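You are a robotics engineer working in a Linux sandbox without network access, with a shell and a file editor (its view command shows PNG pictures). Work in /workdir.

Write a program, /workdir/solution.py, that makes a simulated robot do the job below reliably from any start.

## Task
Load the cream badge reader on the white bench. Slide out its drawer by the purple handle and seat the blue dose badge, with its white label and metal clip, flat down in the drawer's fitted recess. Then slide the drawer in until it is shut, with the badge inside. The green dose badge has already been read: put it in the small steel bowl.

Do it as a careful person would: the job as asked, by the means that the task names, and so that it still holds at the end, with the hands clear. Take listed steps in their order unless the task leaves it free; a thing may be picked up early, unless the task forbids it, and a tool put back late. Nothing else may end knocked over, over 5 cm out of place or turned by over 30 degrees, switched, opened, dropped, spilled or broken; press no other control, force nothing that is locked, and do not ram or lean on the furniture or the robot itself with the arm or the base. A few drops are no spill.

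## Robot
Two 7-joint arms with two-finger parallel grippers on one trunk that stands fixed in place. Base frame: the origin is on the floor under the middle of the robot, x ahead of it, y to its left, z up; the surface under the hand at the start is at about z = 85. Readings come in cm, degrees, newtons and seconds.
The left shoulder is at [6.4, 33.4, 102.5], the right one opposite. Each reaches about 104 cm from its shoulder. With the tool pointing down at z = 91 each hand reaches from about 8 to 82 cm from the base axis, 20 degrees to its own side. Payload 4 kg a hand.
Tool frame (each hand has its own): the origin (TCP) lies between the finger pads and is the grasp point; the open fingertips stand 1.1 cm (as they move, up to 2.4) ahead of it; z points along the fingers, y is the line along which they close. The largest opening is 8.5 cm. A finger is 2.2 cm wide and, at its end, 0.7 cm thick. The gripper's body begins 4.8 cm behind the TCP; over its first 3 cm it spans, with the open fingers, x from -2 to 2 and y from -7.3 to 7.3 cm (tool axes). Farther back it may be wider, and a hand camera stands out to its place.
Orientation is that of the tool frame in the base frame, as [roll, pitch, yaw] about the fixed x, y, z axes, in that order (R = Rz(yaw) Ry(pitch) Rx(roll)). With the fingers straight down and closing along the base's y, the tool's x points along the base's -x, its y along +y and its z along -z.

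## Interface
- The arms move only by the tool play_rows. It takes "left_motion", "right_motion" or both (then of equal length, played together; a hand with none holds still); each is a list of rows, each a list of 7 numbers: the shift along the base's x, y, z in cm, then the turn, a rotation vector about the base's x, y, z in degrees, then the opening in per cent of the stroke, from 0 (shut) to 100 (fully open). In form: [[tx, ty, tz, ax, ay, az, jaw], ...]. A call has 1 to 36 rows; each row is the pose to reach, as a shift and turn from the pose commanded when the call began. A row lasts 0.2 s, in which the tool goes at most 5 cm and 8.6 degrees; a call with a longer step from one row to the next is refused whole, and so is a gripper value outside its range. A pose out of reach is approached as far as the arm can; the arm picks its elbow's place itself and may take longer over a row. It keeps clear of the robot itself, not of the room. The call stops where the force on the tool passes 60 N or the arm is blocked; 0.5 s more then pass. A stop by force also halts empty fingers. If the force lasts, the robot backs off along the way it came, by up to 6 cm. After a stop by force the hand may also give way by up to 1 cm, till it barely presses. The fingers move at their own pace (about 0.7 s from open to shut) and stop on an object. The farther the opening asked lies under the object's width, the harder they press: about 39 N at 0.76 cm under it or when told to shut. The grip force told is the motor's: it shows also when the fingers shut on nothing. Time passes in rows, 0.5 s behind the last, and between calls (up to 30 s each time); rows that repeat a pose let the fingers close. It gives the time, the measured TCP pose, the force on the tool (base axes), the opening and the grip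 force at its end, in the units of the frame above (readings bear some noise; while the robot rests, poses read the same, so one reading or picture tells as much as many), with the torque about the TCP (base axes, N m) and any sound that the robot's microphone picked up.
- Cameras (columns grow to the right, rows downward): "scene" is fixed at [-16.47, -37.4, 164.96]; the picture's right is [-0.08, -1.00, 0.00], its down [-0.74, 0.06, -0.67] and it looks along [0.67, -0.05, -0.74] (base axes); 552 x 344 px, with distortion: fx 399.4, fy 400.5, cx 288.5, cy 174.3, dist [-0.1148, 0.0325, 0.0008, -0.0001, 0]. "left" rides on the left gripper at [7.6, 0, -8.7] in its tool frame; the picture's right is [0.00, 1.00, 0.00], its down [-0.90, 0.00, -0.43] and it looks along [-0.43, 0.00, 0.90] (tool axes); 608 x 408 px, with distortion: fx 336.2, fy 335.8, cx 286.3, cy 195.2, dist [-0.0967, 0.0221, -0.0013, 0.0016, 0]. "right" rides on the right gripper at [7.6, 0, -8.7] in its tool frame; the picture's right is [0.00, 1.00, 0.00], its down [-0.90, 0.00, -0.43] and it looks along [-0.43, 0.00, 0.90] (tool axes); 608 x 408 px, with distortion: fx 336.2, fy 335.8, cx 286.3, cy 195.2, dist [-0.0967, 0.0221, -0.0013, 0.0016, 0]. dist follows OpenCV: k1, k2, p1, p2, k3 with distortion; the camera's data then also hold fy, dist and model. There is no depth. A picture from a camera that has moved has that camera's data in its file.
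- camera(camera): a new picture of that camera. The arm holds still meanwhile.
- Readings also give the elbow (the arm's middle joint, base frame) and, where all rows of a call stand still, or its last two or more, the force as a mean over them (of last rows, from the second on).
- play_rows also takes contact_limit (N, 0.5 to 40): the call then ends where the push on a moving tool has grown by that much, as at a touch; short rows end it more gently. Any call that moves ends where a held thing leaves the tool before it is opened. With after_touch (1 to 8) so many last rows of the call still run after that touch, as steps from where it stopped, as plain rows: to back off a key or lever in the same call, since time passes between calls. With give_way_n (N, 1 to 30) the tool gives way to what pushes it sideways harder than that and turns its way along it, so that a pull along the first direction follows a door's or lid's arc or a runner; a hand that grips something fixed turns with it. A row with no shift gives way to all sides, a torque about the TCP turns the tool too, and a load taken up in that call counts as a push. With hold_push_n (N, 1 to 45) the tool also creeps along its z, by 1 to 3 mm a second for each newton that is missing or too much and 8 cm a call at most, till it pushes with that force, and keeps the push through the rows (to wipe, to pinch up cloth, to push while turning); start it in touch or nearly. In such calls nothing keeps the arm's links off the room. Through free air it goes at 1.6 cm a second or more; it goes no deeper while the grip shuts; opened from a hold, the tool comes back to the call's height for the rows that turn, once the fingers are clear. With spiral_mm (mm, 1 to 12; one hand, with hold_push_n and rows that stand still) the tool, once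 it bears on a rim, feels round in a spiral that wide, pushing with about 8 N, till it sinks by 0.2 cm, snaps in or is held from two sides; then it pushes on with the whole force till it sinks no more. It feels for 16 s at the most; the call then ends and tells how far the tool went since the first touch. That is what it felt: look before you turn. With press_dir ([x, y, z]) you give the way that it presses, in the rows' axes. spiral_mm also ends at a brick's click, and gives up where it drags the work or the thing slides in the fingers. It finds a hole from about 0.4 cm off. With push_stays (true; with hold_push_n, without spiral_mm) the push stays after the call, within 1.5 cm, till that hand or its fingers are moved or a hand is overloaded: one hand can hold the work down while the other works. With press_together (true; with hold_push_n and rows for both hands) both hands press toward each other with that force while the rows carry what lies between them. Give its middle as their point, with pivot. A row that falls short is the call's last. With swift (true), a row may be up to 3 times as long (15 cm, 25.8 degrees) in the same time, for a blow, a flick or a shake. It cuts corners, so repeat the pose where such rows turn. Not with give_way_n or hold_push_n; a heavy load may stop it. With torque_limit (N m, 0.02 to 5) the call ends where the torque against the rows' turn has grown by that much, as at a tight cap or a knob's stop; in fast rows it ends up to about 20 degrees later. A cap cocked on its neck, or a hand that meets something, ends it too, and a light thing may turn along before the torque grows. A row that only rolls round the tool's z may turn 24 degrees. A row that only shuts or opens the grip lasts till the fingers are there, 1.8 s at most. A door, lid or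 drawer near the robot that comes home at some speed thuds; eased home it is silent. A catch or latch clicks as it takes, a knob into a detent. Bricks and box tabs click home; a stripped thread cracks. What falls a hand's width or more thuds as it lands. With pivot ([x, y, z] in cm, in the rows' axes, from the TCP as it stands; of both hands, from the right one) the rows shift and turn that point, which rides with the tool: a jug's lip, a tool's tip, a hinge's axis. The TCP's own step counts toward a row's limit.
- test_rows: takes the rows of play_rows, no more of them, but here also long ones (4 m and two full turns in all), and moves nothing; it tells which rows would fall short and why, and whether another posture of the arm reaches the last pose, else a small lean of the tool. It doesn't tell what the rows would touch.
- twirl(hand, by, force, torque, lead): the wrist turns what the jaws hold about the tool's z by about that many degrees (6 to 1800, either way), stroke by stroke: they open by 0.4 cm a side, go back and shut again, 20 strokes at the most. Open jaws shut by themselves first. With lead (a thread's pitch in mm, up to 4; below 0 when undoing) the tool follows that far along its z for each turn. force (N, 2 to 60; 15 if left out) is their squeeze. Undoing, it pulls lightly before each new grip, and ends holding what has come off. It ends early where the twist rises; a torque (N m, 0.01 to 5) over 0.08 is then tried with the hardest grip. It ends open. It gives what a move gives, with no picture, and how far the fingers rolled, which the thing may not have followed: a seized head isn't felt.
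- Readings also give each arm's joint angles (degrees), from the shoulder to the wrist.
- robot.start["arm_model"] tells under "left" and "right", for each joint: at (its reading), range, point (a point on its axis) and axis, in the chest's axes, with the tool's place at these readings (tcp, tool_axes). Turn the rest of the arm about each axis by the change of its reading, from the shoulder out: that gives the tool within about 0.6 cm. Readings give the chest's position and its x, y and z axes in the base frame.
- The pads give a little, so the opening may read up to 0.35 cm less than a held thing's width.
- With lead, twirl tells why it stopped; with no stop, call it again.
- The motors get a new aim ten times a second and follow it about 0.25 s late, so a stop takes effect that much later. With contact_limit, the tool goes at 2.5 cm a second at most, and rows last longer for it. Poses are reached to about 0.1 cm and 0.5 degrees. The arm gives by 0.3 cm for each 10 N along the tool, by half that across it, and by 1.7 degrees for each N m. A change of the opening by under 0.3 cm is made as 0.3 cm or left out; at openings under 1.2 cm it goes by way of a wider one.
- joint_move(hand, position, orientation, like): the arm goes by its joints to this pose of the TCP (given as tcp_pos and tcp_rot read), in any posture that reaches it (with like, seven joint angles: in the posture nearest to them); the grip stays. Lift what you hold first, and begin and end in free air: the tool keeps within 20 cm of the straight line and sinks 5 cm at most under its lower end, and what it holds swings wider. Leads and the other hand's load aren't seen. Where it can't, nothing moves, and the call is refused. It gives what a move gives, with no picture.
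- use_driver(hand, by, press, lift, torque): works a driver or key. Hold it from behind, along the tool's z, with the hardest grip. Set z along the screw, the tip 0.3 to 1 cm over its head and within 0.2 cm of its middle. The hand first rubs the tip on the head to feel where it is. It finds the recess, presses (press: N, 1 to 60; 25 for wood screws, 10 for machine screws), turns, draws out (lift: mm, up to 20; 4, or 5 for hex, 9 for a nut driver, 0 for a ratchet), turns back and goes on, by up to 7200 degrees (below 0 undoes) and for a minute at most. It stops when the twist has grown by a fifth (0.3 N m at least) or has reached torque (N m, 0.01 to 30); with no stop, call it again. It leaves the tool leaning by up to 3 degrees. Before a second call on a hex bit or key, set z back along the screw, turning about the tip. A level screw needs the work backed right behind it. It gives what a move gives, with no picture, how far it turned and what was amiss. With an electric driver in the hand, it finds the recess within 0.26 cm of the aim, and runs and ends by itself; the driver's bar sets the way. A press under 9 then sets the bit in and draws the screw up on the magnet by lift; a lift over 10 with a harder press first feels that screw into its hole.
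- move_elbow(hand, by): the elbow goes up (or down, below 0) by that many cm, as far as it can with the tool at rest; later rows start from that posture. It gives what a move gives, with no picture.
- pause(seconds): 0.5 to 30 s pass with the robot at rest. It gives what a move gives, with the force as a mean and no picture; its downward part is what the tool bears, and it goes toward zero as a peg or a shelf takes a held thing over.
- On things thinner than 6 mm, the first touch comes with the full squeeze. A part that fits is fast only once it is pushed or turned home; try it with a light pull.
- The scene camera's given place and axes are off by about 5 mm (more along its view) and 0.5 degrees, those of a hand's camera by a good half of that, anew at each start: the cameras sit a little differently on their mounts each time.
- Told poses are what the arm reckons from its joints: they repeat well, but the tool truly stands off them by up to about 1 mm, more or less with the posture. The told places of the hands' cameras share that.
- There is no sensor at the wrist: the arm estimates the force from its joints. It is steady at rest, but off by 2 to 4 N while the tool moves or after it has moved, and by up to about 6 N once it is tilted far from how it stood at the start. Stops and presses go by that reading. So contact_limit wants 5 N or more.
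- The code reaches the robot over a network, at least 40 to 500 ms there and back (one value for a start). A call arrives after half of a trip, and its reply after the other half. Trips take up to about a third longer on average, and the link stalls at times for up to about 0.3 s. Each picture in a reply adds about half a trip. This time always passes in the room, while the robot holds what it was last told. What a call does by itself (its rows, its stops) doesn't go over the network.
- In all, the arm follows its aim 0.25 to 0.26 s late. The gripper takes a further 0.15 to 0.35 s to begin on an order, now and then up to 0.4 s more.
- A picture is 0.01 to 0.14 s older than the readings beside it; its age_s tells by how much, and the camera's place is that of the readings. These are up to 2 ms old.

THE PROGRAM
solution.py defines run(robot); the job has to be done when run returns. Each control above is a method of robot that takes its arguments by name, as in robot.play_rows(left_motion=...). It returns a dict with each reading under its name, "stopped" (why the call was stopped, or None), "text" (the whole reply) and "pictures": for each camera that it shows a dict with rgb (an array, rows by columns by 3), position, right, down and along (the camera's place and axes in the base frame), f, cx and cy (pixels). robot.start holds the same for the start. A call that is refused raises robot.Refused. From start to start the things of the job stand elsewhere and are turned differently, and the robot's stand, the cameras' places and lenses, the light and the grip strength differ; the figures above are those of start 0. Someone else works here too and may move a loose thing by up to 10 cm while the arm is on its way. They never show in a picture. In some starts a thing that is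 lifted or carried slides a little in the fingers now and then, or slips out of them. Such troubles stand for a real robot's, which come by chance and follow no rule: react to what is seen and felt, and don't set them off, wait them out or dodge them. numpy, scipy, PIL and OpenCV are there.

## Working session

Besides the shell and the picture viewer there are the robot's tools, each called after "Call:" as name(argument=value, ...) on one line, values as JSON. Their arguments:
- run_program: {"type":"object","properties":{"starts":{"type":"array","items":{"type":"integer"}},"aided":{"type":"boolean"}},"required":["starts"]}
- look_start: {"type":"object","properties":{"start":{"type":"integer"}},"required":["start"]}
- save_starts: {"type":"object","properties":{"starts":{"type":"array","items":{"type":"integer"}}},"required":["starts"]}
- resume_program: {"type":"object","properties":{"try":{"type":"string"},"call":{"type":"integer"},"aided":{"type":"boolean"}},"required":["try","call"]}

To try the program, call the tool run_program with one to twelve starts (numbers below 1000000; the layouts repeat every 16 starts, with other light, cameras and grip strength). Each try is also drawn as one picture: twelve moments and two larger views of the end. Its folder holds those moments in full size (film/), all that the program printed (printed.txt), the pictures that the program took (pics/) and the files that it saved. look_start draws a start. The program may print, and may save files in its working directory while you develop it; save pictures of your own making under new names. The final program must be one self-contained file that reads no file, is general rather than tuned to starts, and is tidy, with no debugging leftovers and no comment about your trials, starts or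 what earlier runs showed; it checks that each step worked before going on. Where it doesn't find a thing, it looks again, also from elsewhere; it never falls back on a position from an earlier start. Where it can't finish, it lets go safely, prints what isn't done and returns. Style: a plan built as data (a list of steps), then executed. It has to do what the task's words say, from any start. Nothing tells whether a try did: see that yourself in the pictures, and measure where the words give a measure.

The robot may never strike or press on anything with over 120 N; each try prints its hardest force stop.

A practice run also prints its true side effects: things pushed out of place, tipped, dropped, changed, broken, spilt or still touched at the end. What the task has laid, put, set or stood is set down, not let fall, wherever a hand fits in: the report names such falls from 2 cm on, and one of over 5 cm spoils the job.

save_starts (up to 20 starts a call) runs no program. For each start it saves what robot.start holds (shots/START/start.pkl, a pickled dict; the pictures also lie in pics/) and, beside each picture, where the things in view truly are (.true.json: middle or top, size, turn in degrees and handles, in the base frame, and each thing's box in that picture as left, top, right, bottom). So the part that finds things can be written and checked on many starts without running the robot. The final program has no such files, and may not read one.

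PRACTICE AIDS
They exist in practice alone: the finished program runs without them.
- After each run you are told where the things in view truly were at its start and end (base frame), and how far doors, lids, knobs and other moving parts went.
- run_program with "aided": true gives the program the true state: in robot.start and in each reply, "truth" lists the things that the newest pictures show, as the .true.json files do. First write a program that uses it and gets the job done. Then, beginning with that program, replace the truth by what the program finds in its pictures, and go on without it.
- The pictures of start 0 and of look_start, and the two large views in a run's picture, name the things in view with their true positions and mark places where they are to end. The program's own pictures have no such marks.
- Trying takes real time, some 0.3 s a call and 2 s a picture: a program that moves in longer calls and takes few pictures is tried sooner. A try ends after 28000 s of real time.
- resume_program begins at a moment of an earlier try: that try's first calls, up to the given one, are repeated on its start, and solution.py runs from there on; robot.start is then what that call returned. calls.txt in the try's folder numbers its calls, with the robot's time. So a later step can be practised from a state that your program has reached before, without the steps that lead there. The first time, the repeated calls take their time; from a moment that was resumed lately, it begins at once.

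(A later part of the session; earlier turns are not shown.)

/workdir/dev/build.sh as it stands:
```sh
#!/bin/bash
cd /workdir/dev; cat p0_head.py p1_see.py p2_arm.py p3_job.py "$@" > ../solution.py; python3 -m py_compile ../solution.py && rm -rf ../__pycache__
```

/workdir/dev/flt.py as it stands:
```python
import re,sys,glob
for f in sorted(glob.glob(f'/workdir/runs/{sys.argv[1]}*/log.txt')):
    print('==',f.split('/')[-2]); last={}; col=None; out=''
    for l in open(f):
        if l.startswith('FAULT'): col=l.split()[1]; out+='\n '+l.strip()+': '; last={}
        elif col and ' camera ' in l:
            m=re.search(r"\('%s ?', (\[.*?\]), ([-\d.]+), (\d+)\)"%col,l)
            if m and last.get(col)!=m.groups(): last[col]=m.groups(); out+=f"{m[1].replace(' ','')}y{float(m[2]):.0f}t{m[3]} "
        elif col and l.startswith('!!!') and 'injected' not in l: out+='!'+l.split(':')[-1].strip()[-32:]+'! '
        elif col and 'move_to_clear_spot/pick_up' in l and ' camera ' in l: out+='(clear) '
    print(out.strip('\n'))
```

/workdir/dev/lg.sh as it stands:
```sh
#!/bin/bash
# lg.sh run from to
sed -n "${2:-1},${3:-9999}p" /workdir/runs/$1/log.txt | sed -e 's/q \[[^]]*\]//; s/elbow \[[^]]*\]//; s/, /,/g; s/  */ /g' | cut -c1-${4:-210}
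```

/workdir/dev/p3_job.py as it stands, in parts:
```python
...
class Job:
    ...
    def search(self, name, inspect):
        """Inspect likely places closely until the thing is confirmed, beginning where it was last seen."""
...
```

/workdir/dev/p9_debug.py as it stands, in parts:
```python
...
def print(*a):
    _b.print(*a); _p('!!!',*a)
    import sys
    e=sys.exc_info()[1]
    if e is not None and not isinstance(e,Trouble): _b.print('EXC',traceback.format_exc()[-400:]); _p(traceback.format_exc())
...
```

Call:
run_program(starts=[40,48,60,61,62,63], aided=true)

```text
start 40: the program ran to its end; ended at 559 s after 334 calls; force stops 0; side effects: badge b on the floor; picture: runs/016_start40/film.png
truly, at the start (base frame, cm): badge reader drawer middle [92.3, -25.0, 88.0], slid to 0.0 (shut 0.0, open 10.0); blue dose badge middle [66.1, -22.2, 85.4], turned -84.0 degrees; badge reader bay top [94.9, -24.8, 87.5], turned -86.0 degrees; green dose badge middle [52.0, -13.2, 85.4], turned -119.0 degrees; steel gallipot middle [55.0, 20.0, 87.2], turned 50.0 degrees; gauge zero key middle [72.2, 26.2, 87.4], slid to -0.0 (shut 0.0, open 0.3)
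truly, at the end (base frame, cm): badge reader drawer middle [92.3, -25.0, 88.0], slid to 0.0 (shut 0.0, open 10.0); green dose badge middle [5.7, 33.0, 0.4], turned 57.0 degrees; steel gallipot middle [55.3, 20.0, 87.2], turned 49.0 degrees
truly, parts that move: badge reader drawer slides from 0 (shut) to 100 (open) mm: 0 at the start, 0 to 100 on the way, 0 at the end; gauge zero key slides from 0 (shut) to 3 (open) mm: -0 at the start, -0 to -0 on the way, -0 at the end; badge read key slides from 0 (shut) to 3 (open) mm: -0 at the start, -0 to -0 on the way, -0 at the end; badge clear key slides from 0 (shut) to 3 (open) mm: -0 at the start, -0 to -0 on the way, -0 at the end; badge drawer slides from 0 (shut) to 540 (open) mm: 0 at the start, 0 to 0 on the way, 0 at the end; gauge power key slides from 0 (shut) to 3 (open) mm: -0 at the start, -0 to -0 on the way, -0 at the end; meter clear key slides from 0 (shut) to 3 (open) mm: -0 at the start, -0 to -0 on the way, -0 at the end; meter power key slides from 0 (shut) to 3 (open) mm: -0 at the start, -0 to -0 on the way, -0 at the end
seat the blue badge: the fingers missed the blue badge
seat the blue badge: injected slip
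put the green badge in the bowl: injected slip
put the green badge in the bowl: not found: green
put the green badge in the bowl: not found: green
put the green badge in the bowl: not found: green
put the green badge in the bowl: not found: green
put the green badge in the bowl: not found: green
put the green badge in the bowl: not found: green
put the green badge in the bowl: not found: green
Not done: put the green badge in the bowl

start 48: the program ran to its end; ended at 639 s after 389 calls; force stops 0; side effects: badge b is still touched; picture: runs/016_start48/film.png
truly, at the start (base frame, cm): badge reader drawer middle [51.2, -86.6, 88.0], slid to 0.0 (shut 0.0, open 10.0); blue dose badge middle [41.4, -58.5, 85.4], turned -154.0 degrees; badge reader bay top [53.1, -88.4, 87.5], turned -132.0 degrees; green dose badge middle [38.6, -48.5, 85.4], turned -167.0 degrees; steel gallipot middle [27.3, -57.2, 87.2], turned 27.0 degrees
truly, at the end (base frame, cm): badge reader drawer middle [51.2, -86.6, 88.0], slid to 0.01 (shut 0.0, open 10.0); green dose badge middle [14.3, -45.4, 74.4], turned 77.0 degrees; steel gallipot middle [27.4, -57.2, 87.2], turned 27.0 degrees
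truly, parts that move: badge reader drawer slides from 0 (shut) to 100 (open) mm: 0 at the start, 0 to 98.1 on the way, 0.1 at the end; badge read key slides from 0 (shut) to 3 (open) mm: -0 at the start, -0 to -0 on the way, -0 at the end; badge clear key slides from 0 (shut) to 3 (open) mm: -0 at the start, -0 to -0 on the way, -0 at the end; badge drawer slides from 0 (shut) to 540 (open) mm: 0 at the start, 0 to 0 on the way, 0 at the end; gauge zero key slides from 0 (shut) to 3 (open) mm: -0 at the start, -0 to -0 on the way, -0 at the end; gauge power key slides from 0 (shut) to 3 (open) mm: -0 at the start, -0 to -0 on the way, -0 at the end
seat the blue badge: injected slip
put the green badge in the bowl: injected slip
put the green badge in the bowl: the right hand cannot rise
put the green badge in the bowl: the green badge is not as it was seen before
put the green badge in the bowl: not found: green
put the green badge in the bowl: not found: green
put the green badge in the bowl: not found: green
put the green badge in the bowl: not found: green
put the green badge in the bowl: not found: green
Not done: put the green badge in the bowl

start 60: the program ran to its end; ended at 498 s after 273 calls; force stops 0; side effects: none; picture: runs/016_start60/film.png
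truly, at the start (base frame, cm): badge reader drawer middle [88.6, -32.0, 88.0], slid to 0.0 (shut 0.0, open 10.0); blue dose badge middle [58.1, -28.9, 85.4], turned 90.0 degrees; badge reader bay top [91.2, -31.8, 87.5], turned -85.0 degrees; green dose badge middle [45.5, -20.1, 85.4], turned -6.0 degrees; steel gallipot middle [59.4, 3.5, 87.2], turned -112.0 degrees; gauge zero key middle [68.1, 19.0, 87.4], slid to -0.0 (shut 0.0, open 0.3); gauge power key middle [68.0, 21.3, 87.4], slid to -0.0 (shut 0.0, open 0.3); third plate cassette middle [80.5, 3.4, 88.7], turned -81.0 degrees; second plate cassette middle [80.5, 3.4, 87.2], turned -83.0 degrees; first plate cassette middle [80.5, 3.4, 85.7], turned -85.0 degrees; force gauge middle [73.5, 23.9, 87.0], turned -85.0 degrees
truly, at the end (base frame, cm): badge reader drawer middle [88.6, -32.0, 88.0], slid to 0.0 (shut 0.0, open 10.0); green dose badge middle [59.7, 4.0, 88.1], turned -25.0 degrees; steel gallipot middle [59.3, 3.3, 87.2], turned -112.0 degrees; thin aluminium filter middle [47.4, 62.9, 85.3], turned 5.0 degrees; gauge power key middle [68.0, 21.3, 87.4], slid to -0.0 (shut 0.0, open 0.3)
truly, parts that move: badge reader drawer slides from 0 (shut) to 100 (open) mm: 0 at the start, 0 to 98.1 on the way, 0 at the end; gauge zero key slides from 0 (shut) to 3 (open) mm: -0 at the start, -0 to -0 on the way, -0 at the end; gauge power key slides from 0 (shut) to 3 (open) mm: -0 at the start, -0 to -0 on the way, -0 at the end; badge clear key slides from 0 (shut) to 3 (open) mm: -0 at the start, -0 to -0 on the way, -0 at the end; badge read key slides from 0 (shut) to 3 (open) mm: -0 at the start, -0 to -0 on the way, -0 at the end
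seat the blue badge: the blue badge is not as it was seen before
seat the blue badge: injected slip
seat the blue badge: the right arm has no way there
seat the blue badge: the blue badge is not as it was seen before
seat the blue badge: the fingers met something on the way to the blue badge
put the green badge in the bowl: injected slip
All done.

start 61: the program ran to its end; ended at 293 s after 154 calls; force stops 0; side effects: none; picture: runs/016_start61/film.png
truly, at the start (base frame, cm): badge reader drawer middle [39.8, -87.4, 88.0], slid to 0.0 (shut 0.0, open 10.0); blue dose badge middle [23.5, -66.7, 85.4], turned -123.0 degrees; green dose badge middle [31.3, -51.5, 85.4], turned -39.0 degrees; steel gallipot middle [44.8, -34.2, 87.2], turned 21.0 degrees; right top view marker middle [15.7, -89.6, 85.3], turned -123.0 degrees; rechargeable cell middle [20.9, -95.8, 87.5], turned -43.0 degrees; left top view marker middle [11.6, -94.0, 85.3], turned -148.0 degrees; badge clear key middle [40.2, -92.6, 96.4], slid to -0.0 (shut 0.0, open 0.3); badge read key middle [45.0, -87.5, 96.4], slid to -0.0 (shut 0.0, open 0.3); rechargeable cell middle [17.5, -99.5, 87.5], turned -43.0 degrees
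truly, at the end (base frame, cm): badge reader drawer middle [39.8, -87.4, 88.0], slid to 0.0 (shut 0.0, open 10.0); green dose badge middle [45.1, -33.3, 88.2], turned 5.0 degrees; steel gallipot middle [45.1, -34.2, 87.2], turned 19.0 degrees; gauge zero key middle [63.8, -37.9, 87.4], slid to -0.0 (shut 0.0, open 0.3); gauge power key middle [65.4, -36.2, 87.4], slid to -0.0 (shut 0.0, open 0.3); third plate cassette middle [60.6, -57.6, 88.7], turned -129.0 degrees
truly, parts that move: badge reader drawer slides from 0 (shut) to 100 (open) mm: 0 at the start, 0 to 97.5 on the way, 0 at the end; badge clear key slides from 0 (shut) to 3 (open) mm: -0 at the start, -0 to -0 on the way, -0 at the end; badge read key slides from 0 (shut) to 3 (open) mm: -0 at the start, -0 to -0 on the way, -0 at the end; gauge zero key slides from 0 (shut) to 3 (open) mm: -0 at the start, -0 to -0 on the way, -0 at the end; gauge power key slides from 0 (shut) to 3 (open) mm: -0 at the start, -0 to -0 on the way, -0 at the end
seat the blue badge: the fingers missed the blue badge
seat the blue badge: injected slip
put the green badge in the bowl: injected slip
All done.

start 62: the program ran to its end; ended at 404 s after 205 calls; force stops 0; side effects: none; picture: runs/016_start62/film.png
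truly, at the start (base frame, cm): badge reader drawer middle [87.9, -43.9, 88.0], slid to 0.0 (shut 0.0, open 10.0); blue dose badge middle [60.5, -39.4, 85.4], turned -130.0 degrees; badge reader bay top [90.5, -44.1, 87.5], turned -95.0 degrees; green dose badge middle [49.5, -23.5, 85.4], turned 17.0 degrees; steel gallipot middle [52.5, 11.6, 87.2], turned 41.0 degrees; gauge zero key middle [76.0, 9.8, 87.4], slid to -0.0 (shut 0.0, open 0.3); gauge power key middle [76.2, 12.1, 87.4], slid to -0.0 (shut 0.0, open 0.3)
truly, at the end (base frame, cm): badge reader drawer middle [87.8, -43.9, 88.0], slid to 0.0 (shut 0.0, open 10.0); green dose badge middle [52.2, 12.2, 88.2], turned 12.0 degrees; steel gallipot middle [52.4, 11.4, 87.2], turned 42.0 degrees
truly, parts that move: badge reader drawer slides from 0 (shut) to 100 (open) mm: 0 at the start, 0 to 97.6 on the way, 0 at the end; gauge zero key slides from 0 (shut) to 3 (open) mm: -0 at the start, -0 to -0 on the way, -0 at the end; gauge power key slides from 0 (shut) to 3 (open) mm: -0 at the start, -0 to -0 on the way, -0 at the end; badge clear key slides from 0 (shut) to 3 (open) mm: -0 at the start, -0 to -0 on the way, -0 at the end; badge read key slides from 0 (shut) to 3 (open) mm: -0 at the start, -0 to -0 on the way, -0 at the end; badge drawer slides from 0 (shut) to 540 (open) mm: 0 at the start, 0 to 0 on the way, 0 at the end
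seat the blue badge: injected slip
seat the blue badge: stopped in row 4 (right hand): the held thing left the tool; the commanded pose is now the measured one
put the green badge in the bowl: stopped in row 6 (right hand): the held thing left the tool; the commanded pose is now the measured one
put the green badge in the bowl: injected slip
All done.

start 63: the program ran to its end; ended at 497 s after 265 calls; force stops 0; side effects: none; picture: runs/016_start63/film.png
truly, at the start (base frame, cm): badge reader drawer middle [88.8, -34.1, 88.0], slid to 0.0 (shut 0.0, open 10.0); blue dose badge middle [60.8, -22.8, 85.4], turned -82.0 degrees; badge reader bay top [91.4, -34.1, 87.5], turned -92.0 degrees; green dose badge middle [50.8, -18.7, 85.4], turned 38.0 degrees; steel gallipot middle [54.0, -4.0, 87.2], turned -60.0 degrees; right top view marker middle [72.3, -47.8, 85.3], turned -82.0 degrees; gauge zero key middle [74.1, 19.0, 87.4], slid to -0.0 (shut 0.0, open 0.3); left top view marker middle [72.1, -53.8, 85.3], turned -107.0 degrees
truly, at the end (base frame, cm): badge reader drawer middle [88.8, -34.1, 88.0], slid to 0.0 (shut 0.0, open 10.0); blue dose badge middle [91.4, -34.1, 87.9], turned -92.0 degrees; green dose badge middle [54.1, -4.6, 88.2], turned 179.0 degrees; steel gallipot middle [54.1, -3.7, 87.2], turned -61.0 degrees
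truly, parts that move: badge reader drawer slides from 0 (shut) to 100 (open) mm: 0 at the start, 0 to 97.4 on the way, 0 at the end; gauge zero key slides from 0 (shut) to 3 (open) mm: -0 at the start, -0 to -0 on the way, -0 at the end; badge read key slides from 0 (shut) to 3 (open) mm: -0 at the start, -0 to -0 on the way, -0 at the end; badge clear key slides from 0 (shut) to 3 (open) mm: -0 at the start, -0 to -0 on the way, -0 at the end; film cupboard door turns from 0 (shut) to 100 (open) degrees: 0 at the start, 0 to 0 on the way, 0 at the end
seat the blue badge: injected slip
put the green badge in the bowl: injected slip
put the green badge in the bowl: the fingers missed the green badge
put the green badge in the bowl: the fingers missed the green badge
put the green badge in the bowl: the fingers missed the green badge
All done.
```

```bash
cd /workdir && python3 dev/flt.py 016 | cut -c1-600; n=$(grep -n "FAULT green" runs/016_start40/log.txt | cut -d: -f1); dev/lg.sh 016_start40 $n $((n+22)) 200
```

```text
== 016_start40
 FAULT blue [-4.3 -1.7  4.5] 6: [84.3,-25.7,88.4]y-28t9 [65.8,-22.0,85.4]y-45t0 [71.1,-26.7,92.5]y-86t0 [85.0,-25.5,89.9]y-85t2 [85.1,-25.6,87.9]y-86t0 [94.9,-24.8,87.9]y-86t0 
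 FAULT green [-3.6 -0.2  4.9] 0: [5.7,33.0,0.4]y57t0 !green! !green! !green! !green! !green! !green! !green! !put the green badge in the bowl! 
== 016_start48
 FAULT blue [-9.2 -0.3  4.5] 8: [34.8,-74.3,85.4]y-126t180 [41.1,-59.8,85.4]y-45t0 [35.4,-72.3,92.5]y-132t0 [45.8,-81.7,90.1]y-133t1 [45.7,-81.8,87.9]y-133t0 [52.9,-88.4,87.9]y-133t0 
 FAULT green [-1.1  3.1  4.9] 0: [14.3,-45.4,74.4]y77t180 !the right hand cannot rise! !dge is not as it was seen before! !green! !green! !green! !green! !green! !put the green badge in the bowl! 
== 016_start60
 FAULT blue [-3.8  0.6  4.5] 7: [81.1,-30.8,90.8]y-159t90 !the right arm has no way there! !dge is not as it was seen before! !ing on the way to the blue badge! [81.3,-30.8,90.8]y-156t90 [59.0,-29.4,85.4]y-135t0 [67.4,-33.8,92.4]y-86t0 [81.3,-32.6,90.1]y-85t1 [81.4,-32.5,87.9]y-85t0 [91.2,-31.7,87.9]y-85t0 
 FAULT green [1.8 2.  5.6] 0: [59.0,14.8,85.4]y-47t180 [47.3,-18.7,85.4]y-45t0 [59.5,3.7,94.4]y-30t60 [59.7,4.0,88.1]y-25t47 !!!! All done.! 
== 016_start61
 FAULT blue [-4.1 -0.9  4.5] 0: [33.6,-82.6,87.9]y-133t0 [40.8,-89.2,87.9]y-133t0 
 FAULT green [ 0.5 -1.8  5. ] 0: [46.3,-33.0,89.9]y-15t0 [23.3,-71.6,85.4]y0t0 [44.9,-33.8,94.5]y-2t60 [45.1,-33.3,88.2]y5t49 !!!! All done.! 
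== 016_start62
 FAULT blue [-5.8  0.2  4.5] 2: [64.1,-43.0,85.4]y-85t180 [60.1,-36.6,85.4]y0t0 [66.6,-42.2,92.0]y85t0 !ded pose is now the measured one! [80.9,-42.4,87.9]y90t0 [90.6,-43.2,87.9]y90t0 !ded pose is now the measured one! 
 FAULT green [-0.4  2.5  4.7] 0: [54.9,22.5,85.4]y-62t180 [49.6,-21.5,85.4]y0t0 [52.3,11.9,94.4]y14t60 [52.2,12.2,88.2]y12t49 !!!! All done.! 
== 016_start63
 FAULT blue [-10.9   1.7   4.5] -2: [69.5,-40.5,85.4]y37t180 [60.3,-24.7,85.4]y0t0 [67.6,-33.4,92.2]y-92t1 [81.6,-34.0,90.1]y-92t1 [81.7,-33.9,87.9]y-92t0 [91.4,-34.1,87.9]y-92t0 
 FAULT green [-3.4  0.6  5.4] 0: [56.2,3.6,85.4]y-83t180 !e fingers missed the green badge! [56.1,3.6,85.4]y-83t180 !e fingers missed the green badge! [56.4,3.6,85.4]y-83t180 !e fingers missed the green badge! [56.7,3.8,85.4]y-83t180 [58.2,-26.3,85.4]y-90t180 [58.8,-28.5,85.4]y180t0 [54.0,-4.3,94.5]y-179t60 [54.1,-4.6,88.2]y179t49 !!!! All done.! 
FAULT green [-3.6 -0.2 4.9] 0
146 l _faulty/creep t 257.9 [54.77,20.16,97.05] [-179.5,15.2,-14.8] F [1.4,-0.9,-1.1] w 3.6 22.8 
147 l bowl_green/_faulty t 260.3 [51.23,19.88,97.03] [-179.0,15.1,-14.7] F [0.9,-0.4,-1.1] w 3.6 23.6 
148 l _faulty/grip t 262.0 [51.23,19.87,97.03] [-179.0,15.1,-14.7] F [1.0,-0.4,-1.0] w 4.22 0.0 thud
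149 l _faulty/grip t 263.7 [51.23,19.87,97.04] [-179.0,15.1,-14.7] F [1.0,-0.4,-1.0] w 2.89 0.0 
!!! put the green badge in the bowl: injected slip
150 l release/grip t 265.4 [51.23,19.87,97.04] [-179.0,15.1,-14.7] F [1.0,-0.4,-1.0] w 4.08 0.1 
151 l release/creep t 268.1 [51.22,19.88,102.05] [-179.0,15.1,-14.7] F [1.9,-0.5,-1.1] w 4.08 0.1 
152 l release/grip t 270.4 [51.21,19.87,102.03] [-179.0,15.1,-14.7] F [1.9,-0.5,-1.0] w 8.53 0.0 
154 l is_in_bowl/look_at t 273.7 [48.77,21.97,102.48] [180.0,-25.2,-14.5] F [0.1,1.1,0.5] w 8.53 0.2 
155 camera left is_in_bowl/look_at ('drawer',0.0) ('blue ',[94.9,-24.8,87.9],-86.0,0) ('green',[5.7,33.0,0.4],57.0,0) ('steel',[55.3,20.0,87.2],49.0,0)
 rim -> Pose([55.36 20.03 89.4 ],[0. 0. 0.]) m=1.00
 is_in_bowl -> False
157 l inspect/look_at t 276.0 [44.59,21.96,101.0] [179.9,-25.2,-15.9] F [1.0,0.3,1.6] w 8.53 0.0 
158 camera left inspect/look_at ('drawer',0.0) ('blue ',[94.9,-24.8,87.9],-86.0,0) ('green',[5.7,33.0,0.4],57.0,0) ('steel',[55.3,20.0,87.2],49.0,0)
 badge_in -> None
160 l inspect/look_at t 278.0 [44.63,21.98,100.99] [-179.9,-24.6,-16.5] F [1.0,0.5,0.7] w 8.53 0.1 
161 camera left inspect/look_at ('drawer',0.0) ('blue ',[94.9,-24.8,87.9],-86.0,0) ('green',[5.7,33.0,0.4],57.0,0) ('steel',[55.3,20.0,87.2],49.0,0)
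 badge_in -> None
163 l inspect/look_at t 282.7 [50.66,23.02,102.14] [-179.7,-12.1,-76.3] F [0.7,0.4,-0.1] w 8.53 0.1 
164 camera left inspect/look_at ('drawer',0.0) ('blue ',[94.9,-24.8,87.9],-86.0,0) ('green',[5.7,33.0,0.4],57.0,0) ('steel',[55.3,20.0,87.2],49.0,0)
 badge_in -> None
166 l inspect/look_at t 289.8 [48.74,17.77,102.26] [179.8,-12.1,43.8] F [-0.3,0.9,1.1] w 8.53 0.0 
```

```bash
cd /workdir && n=$(grep -n "FAULT green" runs/016_start48/log.txt | cut -d: -f1); sed -n "$n,$((n+70))p" runs/016_start48/log.txt | sed -e 's/elbow \[[^]]*\]//; s/, /,/g; s/  */ /g' | cut -c1-200
```

```text
FAULT green [-1.1 3.1 4.9] 0
137 r _faulty/creep t 272.9 [27.43,-56.74,96.45] [-178.8,14.5,70.4] F [0.0,0.5,-0.4] w 3.6 22.0 q [-22,5,12,119,16,53,95] 
138 r bowl_green/_faulty t 275.3 [26.41,-53.71,96.49] [-179.0,13.9,69.8] F [0.2,1.6,-1.1] w 3.6 22.3 q [-20,1,10,123,16,54,91] 
139 r _faulty/grip t 276.7 [26.38,-53.65,96.47] [-179.1,14.2,69.7] F [0.4,1.5,-0.3] w 4.2 0.0 q [-20,1,10,123,17,54,90] thud
140 r _faulty/grip t 278.3 [26.38,-53.65,96.47] [-179.1,14.2,69.7] F [0.3,1.5,-0.3] w 2.87 0.0 q [-20,1,10,123,17,54,90] 
!!! put the green badge in the bowl: injected slip
141 r release/grip t 279.9 [26.38,-53.65,96.47] [-179.1,14.2,69.7] F [0.4,1.5,-0.3] w 4.09 0.0 q [-20,1,10,123,17,54,90] 
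142 r release/creep t 282.6 [26.35,-53.71,101.44] [-179.2,14.2,69.7] F [-0.1,1.2,-0.5] w 4.09 0.0 q [-20,-2,10,116,16,64,93] 
143 r release/grip t 284.6 [26.35,-53.71,101.43] [-179.1,14.2,69.7] F [0.0,1.4,-0.6] w 8.5 0.1 q [-20,-2,10,116,16,64,93] 
145 r is_in_bowl/look_at t 287.9 [22.92,-62.35,102.36] [180.0,-25.0,49.8] F [0.2,0.0,-0.7] w 8.5 0.1 q [-53,16,32,98,-26,86,142] 
146 camera right is_in_bowl/look_at ('drawer',0.01) ('blue ',[52.9,-88.4,87.9],-133.0,0) ('green',[14.3,-45.4,74.4],77.0,180) ('steel',[27.4,-57.2,87.2],27.0,0)
 rim -> Pose([ 27.31 -57.24 89.4 ],[0. 0. 0.]) m=1.00
 is_in_bowl -> False
148 r inspect/look_at t 292.9 [23.33,-52.22,102.18] [180.0,-12.1,-25.3] F [-0.6,0.9,0.1] w 8.5 0.1 q [-43,-13,9,123,-3,58,28] 
149 camera right inspect/look_at ('drawer',0.01) ('blue ',[52.9,-88.4,87.9],-133.0,0) ('green',[14.3,-45.4,74.4],77.0,180) ('steel',[27.4,-57.2,87.2],27.0,0)
 badge_in -> None
151 r inspect/look_at t 296.0 [17.41,-47.84,102.95] [-180.0,0.1,-52.1] F [-0.5,1.3,0.6] w 8.5 0.0 q [-49,-15,2,122,0,73,0] 
152 camera right inspect/look_at ('drawer',0.01) ('blue ',[52.9,-88.4,87.9],-133.0,0) ('green',[14.3,-45.4,74.4],77.0,180) ('steel',[27.4,-57.2,87.2],27.0,0)
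 badge_in -> None
154 r inspect/look_at t 301.5 [20.61,-42.38,101.4] [179.9,-25.0,-136.8] F [-1.1,0.6,0.3] w 8.5 0.1 q [-94,-21,-68,121,3,74,-108] 
155 camera right inspect/look_at ('drawer',0.01) ('blue ',[52.9,-88.4,87.9],-133.0,0) ('green',[14.3,-45.4,74.4],77.0,180) ('steel',[27.4,-57.2,87.2],27.0,0)
 badge_in -> None
157 r inspect/look_at t 306.9 [15.22,-45.33,101.38] [-179.5,-24.9,-53.7] F [0.2,0.2,-0.3] w 8.5 0.0 q [-25,-44,3,140,14,61,-29] 
158 r inspect/look_at t 312.2 [9.7,-48.32,101.44] [179.7,-25.2,30.3] F [0.7,0.1,0.4] w 8.5 0.1 q [18,-66,44,125,24,90,45] 
159 camera right inspect/look_at ('drawer',0.01) ('blue ',[52.9,-88.4,87.9],-133.0,0) ('green',[14.3,-45.4,74.4],77.0,180) ('steel',[27.4,-57.2,87.2],27.0,0)
 badge_in -> None
161 r inspect/look_at t 320.8 [0.28,-42.62,100.98] [179.8,-54.7,-11.8] F [-0.3,1.1,0.2] w 8.5 0.0 q [-149,15,27,126,-17,94,175] 
162 r inspect/look_at t 322.4 [0.31,-42.69,95.74] [180.0,-55.1,-11.8] F [0.2,0.3,1.3] w 8.5 0.1 q [-162,22,11,129,-17,82,175] 
163 camera right inspect/look_at ('drawer',0.01) ('blue ',[52.9,-88.4,87.9],-133.0,0) ('green',[14.3,-45.4,74.4],77.0,180) ('steel',[27.4,-57.2,87.2],27.0,0)
 badge_in -> None
164 test park/reaches right hand would fall short: row 2,3 (row 2: the arm would meet the robot's body; short by 19.3 cm and 28.0 degrees; another posture of the arm reaches the last pose)
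165 test park/reaches right hand would fall short: row 2,3 (row 2: the arm would meet the robot's body; short by 19.3 cm and 36.0 degrees; another posture of the arm reaches the last pose)
166 test park/reaches right hand would fall short: row 2,3,4 (row 2: the arm would meet the robot's body; short by 12.9 cm and 31.0 degrees; another posture of the arm reaches the last pose)
167 test park/reaches right hand would fall short: row 2,3,4 (row 2: the arm would meet the robot's body; short by 12.9 cm and 40.0 degrees; another posture of the arm reaches the last pose)
168 test park/reaches right hand would fall short: row 2,3,4,5 (row 2: the arm would meet the robot's body; short by 9.6 cm and 36.0 degrees; another posture of the arm reaches the last pose)
169 r unwind/creep t 325.7 [0.33,-42.55,107.0] [179.9,-55.0,-11.7] F [-0.7,0.3,0.1] w 8.5 0.1 q [-154,8,20,120,-16,105,167] 
170 r park/unwind t 334.9 [40.4,-57.06,113.03] [-180.0,0.1,-34.9] F [0.0,0.7,0.2] w 8.5 0.1 q [-34,14,1,74,0,91,0] 
172 r clear_hands/park t 338.2 [35.02,-33.05,114.99] [-179.9,-0.2,0.0] F [-1.0,1.3,0.4] w 8.5 0.1 q [-16,-3,-14,90,0,92,1] 
173 camera scene places/outlooks ('drawer',0.01) ('green',[14.3,-45.4,74.4],77.0,180) ('steel',[27.4,-57.2,87.2],27.0,0)
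174 test look_at/reaches right hand would fall short: row 2 (row 2: the arm would meet the robot's body; short by 13.0 cm and 16.0 degrees; no clear posture reaches the last pose from here; it does wi
175 test look_at/reaches right hand would fall short: row 4 (row 4: the arm would meet the robot's body; short by 3.1 cm and 15.0 degrees; no clear posture reaches the last pose from here; it does wit
176 test look_at/reaches right hand would fall short: row 2,3 (row 2: the arm would meet the robot's body; short by 14.7 cm and 22.0 degrees; another posture of the arm reaches the last pose)
178 r inspect/look_at t 348.5 [16.72,-33.89,100.98] [179.8,-54.9,-117.9] F [-0.1,1.9,0.2] w 8.5 0.1 q [35,15,-9,124,15,93,-170] 
179 r inspect/look_at t 350.1 [16.69,-33.91,95.73] [179.8,-55.0,-117.8] F [0.0,1.2,-1.1] w 8.5 0.1 q [36,23,-8,128,16,82,-174] 
180 camera right inspect/look_at ('drawer',0.01) ('green',[14.3,-45.4,74.4],77.0,180) ('steel',[27.4,-57.2,87.2],27.0,0)
 badge_in -> None
181 test look_at/reaches right hand would fall short: row 2,3,4 (row 2: the arm would meet the robot's body; short by 5.1 cm and 40.0 degrees; no clear posture reaches the last pose from here)
182 test look_at/reaches right hand would fall short: row 1 (row 1: the arm would meet the robot's body; short by 4.5 cm and 25.0 degrees; no clear posture reaches the last pose from here)
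183 test look_at/reaches right hand would fall short: row 2,3,4 (row 2: the arm would meet the robot's body; short by 4.3 cm and 32.0 degrees; no clear posture reaches the last pose from here)
184 test look_at/reaches right hand would fall short: row 2,3 (row 2: the arm would meet the robot's body; short by 4.0 cm and 28.0 degrees; no clear posture reaches the last pose from here)
185 test look_at/reaches right hand would fall short: row 2,3 (row 2: the arm would meet the robot's body; short by 5.3 cm and 38.0 degrees; no clear posture reaches the last pose from here)
186 test look_at/reaches right hand would fall short: row 2,3,4,5 (row 2: the arm would meet the robot's body; short by 3.0 cm and 31.0 degrees; no clear posture reaches the last pose from here)
187 test look_at/reaches right hand would fall short: row 2,3 (row 2: the arm would meet the robot's body; short by 1.3 cm and 21.0 degrees; no clear posture reaches the last pose from here)
188 test look_at/reaches right hand would fall short: row 2,3,4,5 (row 2: the arm would meet the robot's body; short by 6.0 cm and 40.0 degrees; another posture of the arm reaches the last pose)
190 r inspect/look_at t 353.0 [16.75,-33.93,100.97] [-179.7,-55.1,-118.1] F [-1.0,2.0,-2.8] w 8.5 0.1 q [36,15,-8,124,15,93,-170] 
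191 r inspect/look_at t 355.6 [14.01,-26.77,101.03] [-179.8,-55.0,-89.3] F [-0.5,1.6,-0.6] w 8.5 0.1 q [64,17,-15,122,12,95,-175] 
192 r inspect/look_at t 357.3 [14.0,-26.87,95.68] [180.0,-54.8,-88.8] F [-0.8,0.9,-0.3] w 8.5 0.1 q [71,24,-6,126,12,83,-175] 
193 camera right inspect/look_at ('drawer',0.01) ('green',[14.3,-45.4,74.4],77.0,180) ('steel',[27.4,-57.2,87.2],27.0,0)
 badge_in -> None
195 r inspect/look_at t 359.3 [13.92,-26.82,101.04] [-179.9,-54.7,-88.8] F [-1.1,0.3,-1.3] w 8.5 0.0 q [74,16,-2,123,12,94,-171] 
196 r inspect/look_at t 362.4 [17.41,-32.27,101.37] [179.8,-25.3,-114.0] F [-1.1,1.7,-0.6] w 8.5 0.0 q [50,-9,11,127,12,85,-157] 
197 camera right inspect/look_at ('drawer',0.01) ('green',[14.3,-45.4,74.4],77.0,180) ('steel',[27.4,-57.2,87.2],27.0,0)
 badge_in -> None
198 test look_at/reaches right hand would fall short: row 1,2,3,4 (row 1: the arm would meet the robot's body; short by 3.4 cm and 29.0 degrees; another posture of the arm reaches the last pose)
199 test look_at/reaches right hand would fall short: row 1,2,3,4 (row 1: the arm would meet the robot's body; short by 3.8 cm and 30.0 degrees; no clear posture reaches the last pose from here; it do
200 test look_at/reaches right hand would fall short: row 1,2,3,4 (row 1: the arm would meet the robot's body; short by 4.6 cm and 30.0 degrees; another posture of the arm reaches the last pose)
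201 test look_at/reaches right hand would fall short: row 1,2,3,4 (row 1: the arm would meet the robot's body; short by 2.7 cm and 29.0 degrees; another posture of the arm reaches the last pose)
202 test look_at/reaches right hand would fall short: row 1,2,3,4,5,6 (row 1: the arm would meet the robot's body; short by 1.7 cm and 20.0 degrees; another posture of the arm reaches the last pose)
203 test look_at/reaches right hand would fall short: row 1,2,3,4,5,6 (row 1: the arm would meet the robot's body; short by 2.2 cm and 21.0 degrees; another posture of the arm reaches the last pose)
204 test look_at/reaches right hand would fall short: row 1,2,3 (row 1: the arm would meet the robot's body; short by 5.5 cm and 34.0 degrees; no clear posture reaches the last pose from here)
205 test look_at/reaches right hand would fall short: row 1,2,3,4 (row 1: the arm would meet the robot's body; short by 5.0 cm and 35.0 degrees; another posture of the arm reaches the last pose)
```

```bash
cd /workdir && cat > dev/slips.py <<'E'
import re,sys,glob
for f in sorted(glob.glob(f'/workdir/runs/{sys.argv[1]}*/log.txt')):
    L=open(f).read().split('\n')
    for k,l in enumerate(L):
        if re.match(r'\d+ [lr] ',l) and 'left the tool' in l:
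            g=max(j for j in range(k) if 'pick_up/grip' in L[j])
            pos=lambda s:re.search(r't ([\d.]+) (\[.*?\]) (\[.*?\])',s).groups()
            col='green' if 'green' in next(x for x in L[k:] if x.startswith('!!!')) else 'blue '
            nxt=next((re.search(r"\('%s', (.*?)\)"%col,x) for x in L[k:] if ' camera ' in x and "('"+col in x),None)
            print(f.split('/')[-2],col,l.split()[2],'grip',*pos(L[g])[:2],'slip',*pos(l),re.search(r'row \d+',l)[0],'->',nxt and nxt[1])
E
python3 dev/slips.py 0 | sed 's/, /,/g'
```

```text
007_start5 blue  _run_module_as_main/seat_blue grip 58.4 [67.47,20.71,87.45] slip 62.5 [80.6,28.5,94.5] [-179.7,-49.9,50.0] row 10 -> [80.7,28.3,85.4],-49.0,0
008_start13 green take/pick_up grip 138.4 [32.72,-50.01,87.51] slip 140.1 [32.7,-50.08,94.53] [-179.5,-44.6,-129.2] row 6 -> [31.2,-51.7,85.4],-46.0,0
009_start19 blue  seat_blue/over_recess grip 64.0 [29.26,-68.23,87.69] slip 71.8 [31.55,-80.81,94.72] [179.7,-24.7,-47.2] row 4 -> [28.3,-78.0,85.4],43.0,0
009_start20 blue  attempt/seat_blue grip 65.1 [64.14,-19.97,87.67] slip 71.1 [69.64,-34.16,94.69] [-179.9,-30.1,-0.4] row 19 -> [70.2,-33.4,85.4],-85.0,0
009_start9 blue  seat_blue/over_recess grip 102.8 [69.17,-27.83,87.63] slip 111.0 [76.32,-27.25,94.66] [-179.6,-29.4,4.7] row 4 -> [72.2,-27.6,85.4],94.0,0
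011_start32 blue  take/pick_up grip 60.4 [41.01,-58.08,87.75] slip 61.9 [41.05,-58.05,94.22] [-179.9,-24.9,-64.4] row 5 -> [41.4,-58.6,85.4],-154.0,0
011_start32 blue  put_back/creep grip 307.8 [41.17,-58.24,87.76] slip 316.4 [41.25,-58.27,93.98] [179.9,-24.9,-62.9] row 4 -> [41.4,-58.7,85.4],-155.0,0
011_start34 green take/pick_up grip 161.8 [58.91,-0.77,87.62] slip 163.7 [58.91,-0.83,94.64] [-179.8,-44.5,50.8] row 6 -> [61.2,-0.1,85.4],176.0,0
014_start38 green take/pick_up grip 166.0 [56.27,-10.13,87.57] slip 167.4 [56.23,-10.17,94.06] [179.9,-45.1,12.3] row 5 -> [58.4,-9.7,85.4],102.0,0
015_start45 green attempt/bowl_green grip 251.2 [32.66,-49.92,87.59] slip 255.1 [32.59,-49.9,97.38] [-179.8,-44.9,-128.9] row 5 -> [30.9,-51.9,85.4],-39.0,0
015_start49 green move_to_clear_spot/pick_up grip 191.0 [50.09,-27.93,87.56] slip 192.6 [50.06,-28.02,94.55] [180.0,44.6,44.8] row 6 -> [49.3,-28.1,85.4],129.0,180
016_start62 blue  seat_blue/over_recess grip 150.2 [60.14,-36.59,87.78] slip 161.3 [80.64,-43.49,92.73] [-174.8,-28.7,-7.8] row 4 -> [80.9,-42.4,87.9],90.0,0
016_start62 green take/pick_up grip 241.1 [48.86,-21.42,87.49] slip 242.6 [48.93,-21.41,94.52] [-179.9,-44.8,-73.8] row 6 -> [49.1,-21.0,85.4],59.0,0
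016_start63 green pick_up/grip grip 225.8 [49.6,-17.16,87.59] slip 273.6 [57.35,3.72,87.41] [-179.8,-0.1,96.5] row 3 -> [56.1,3.6,85.4],-83.0,180
016_start63 green pick_up/grip grip 273.6 [57.35,3.72,87.41] slip 302.5 [57.34,3.85,87.38] [-179.5,0.1,96.1] row 3 -> [56.4,3.6,85.4],-83.0,180
016_start63 green pick_up/grip grip 302.5 [57.34,3.85,87.38] slip 331.1 [57.58,3.9,87.39] [-179.7,0.0,96.4] row 3 -> [56.7,3.8,85.4],-83.0,180
```

```bash
cd /workdir && dev/build.sh p9_debug.py && grep -c _faulty solution.py; du -sh runs; df -h /workdir | tail -1
```

```text
0
519M	runs
/dev/vda        252G  2.0G   80G   3% /
```

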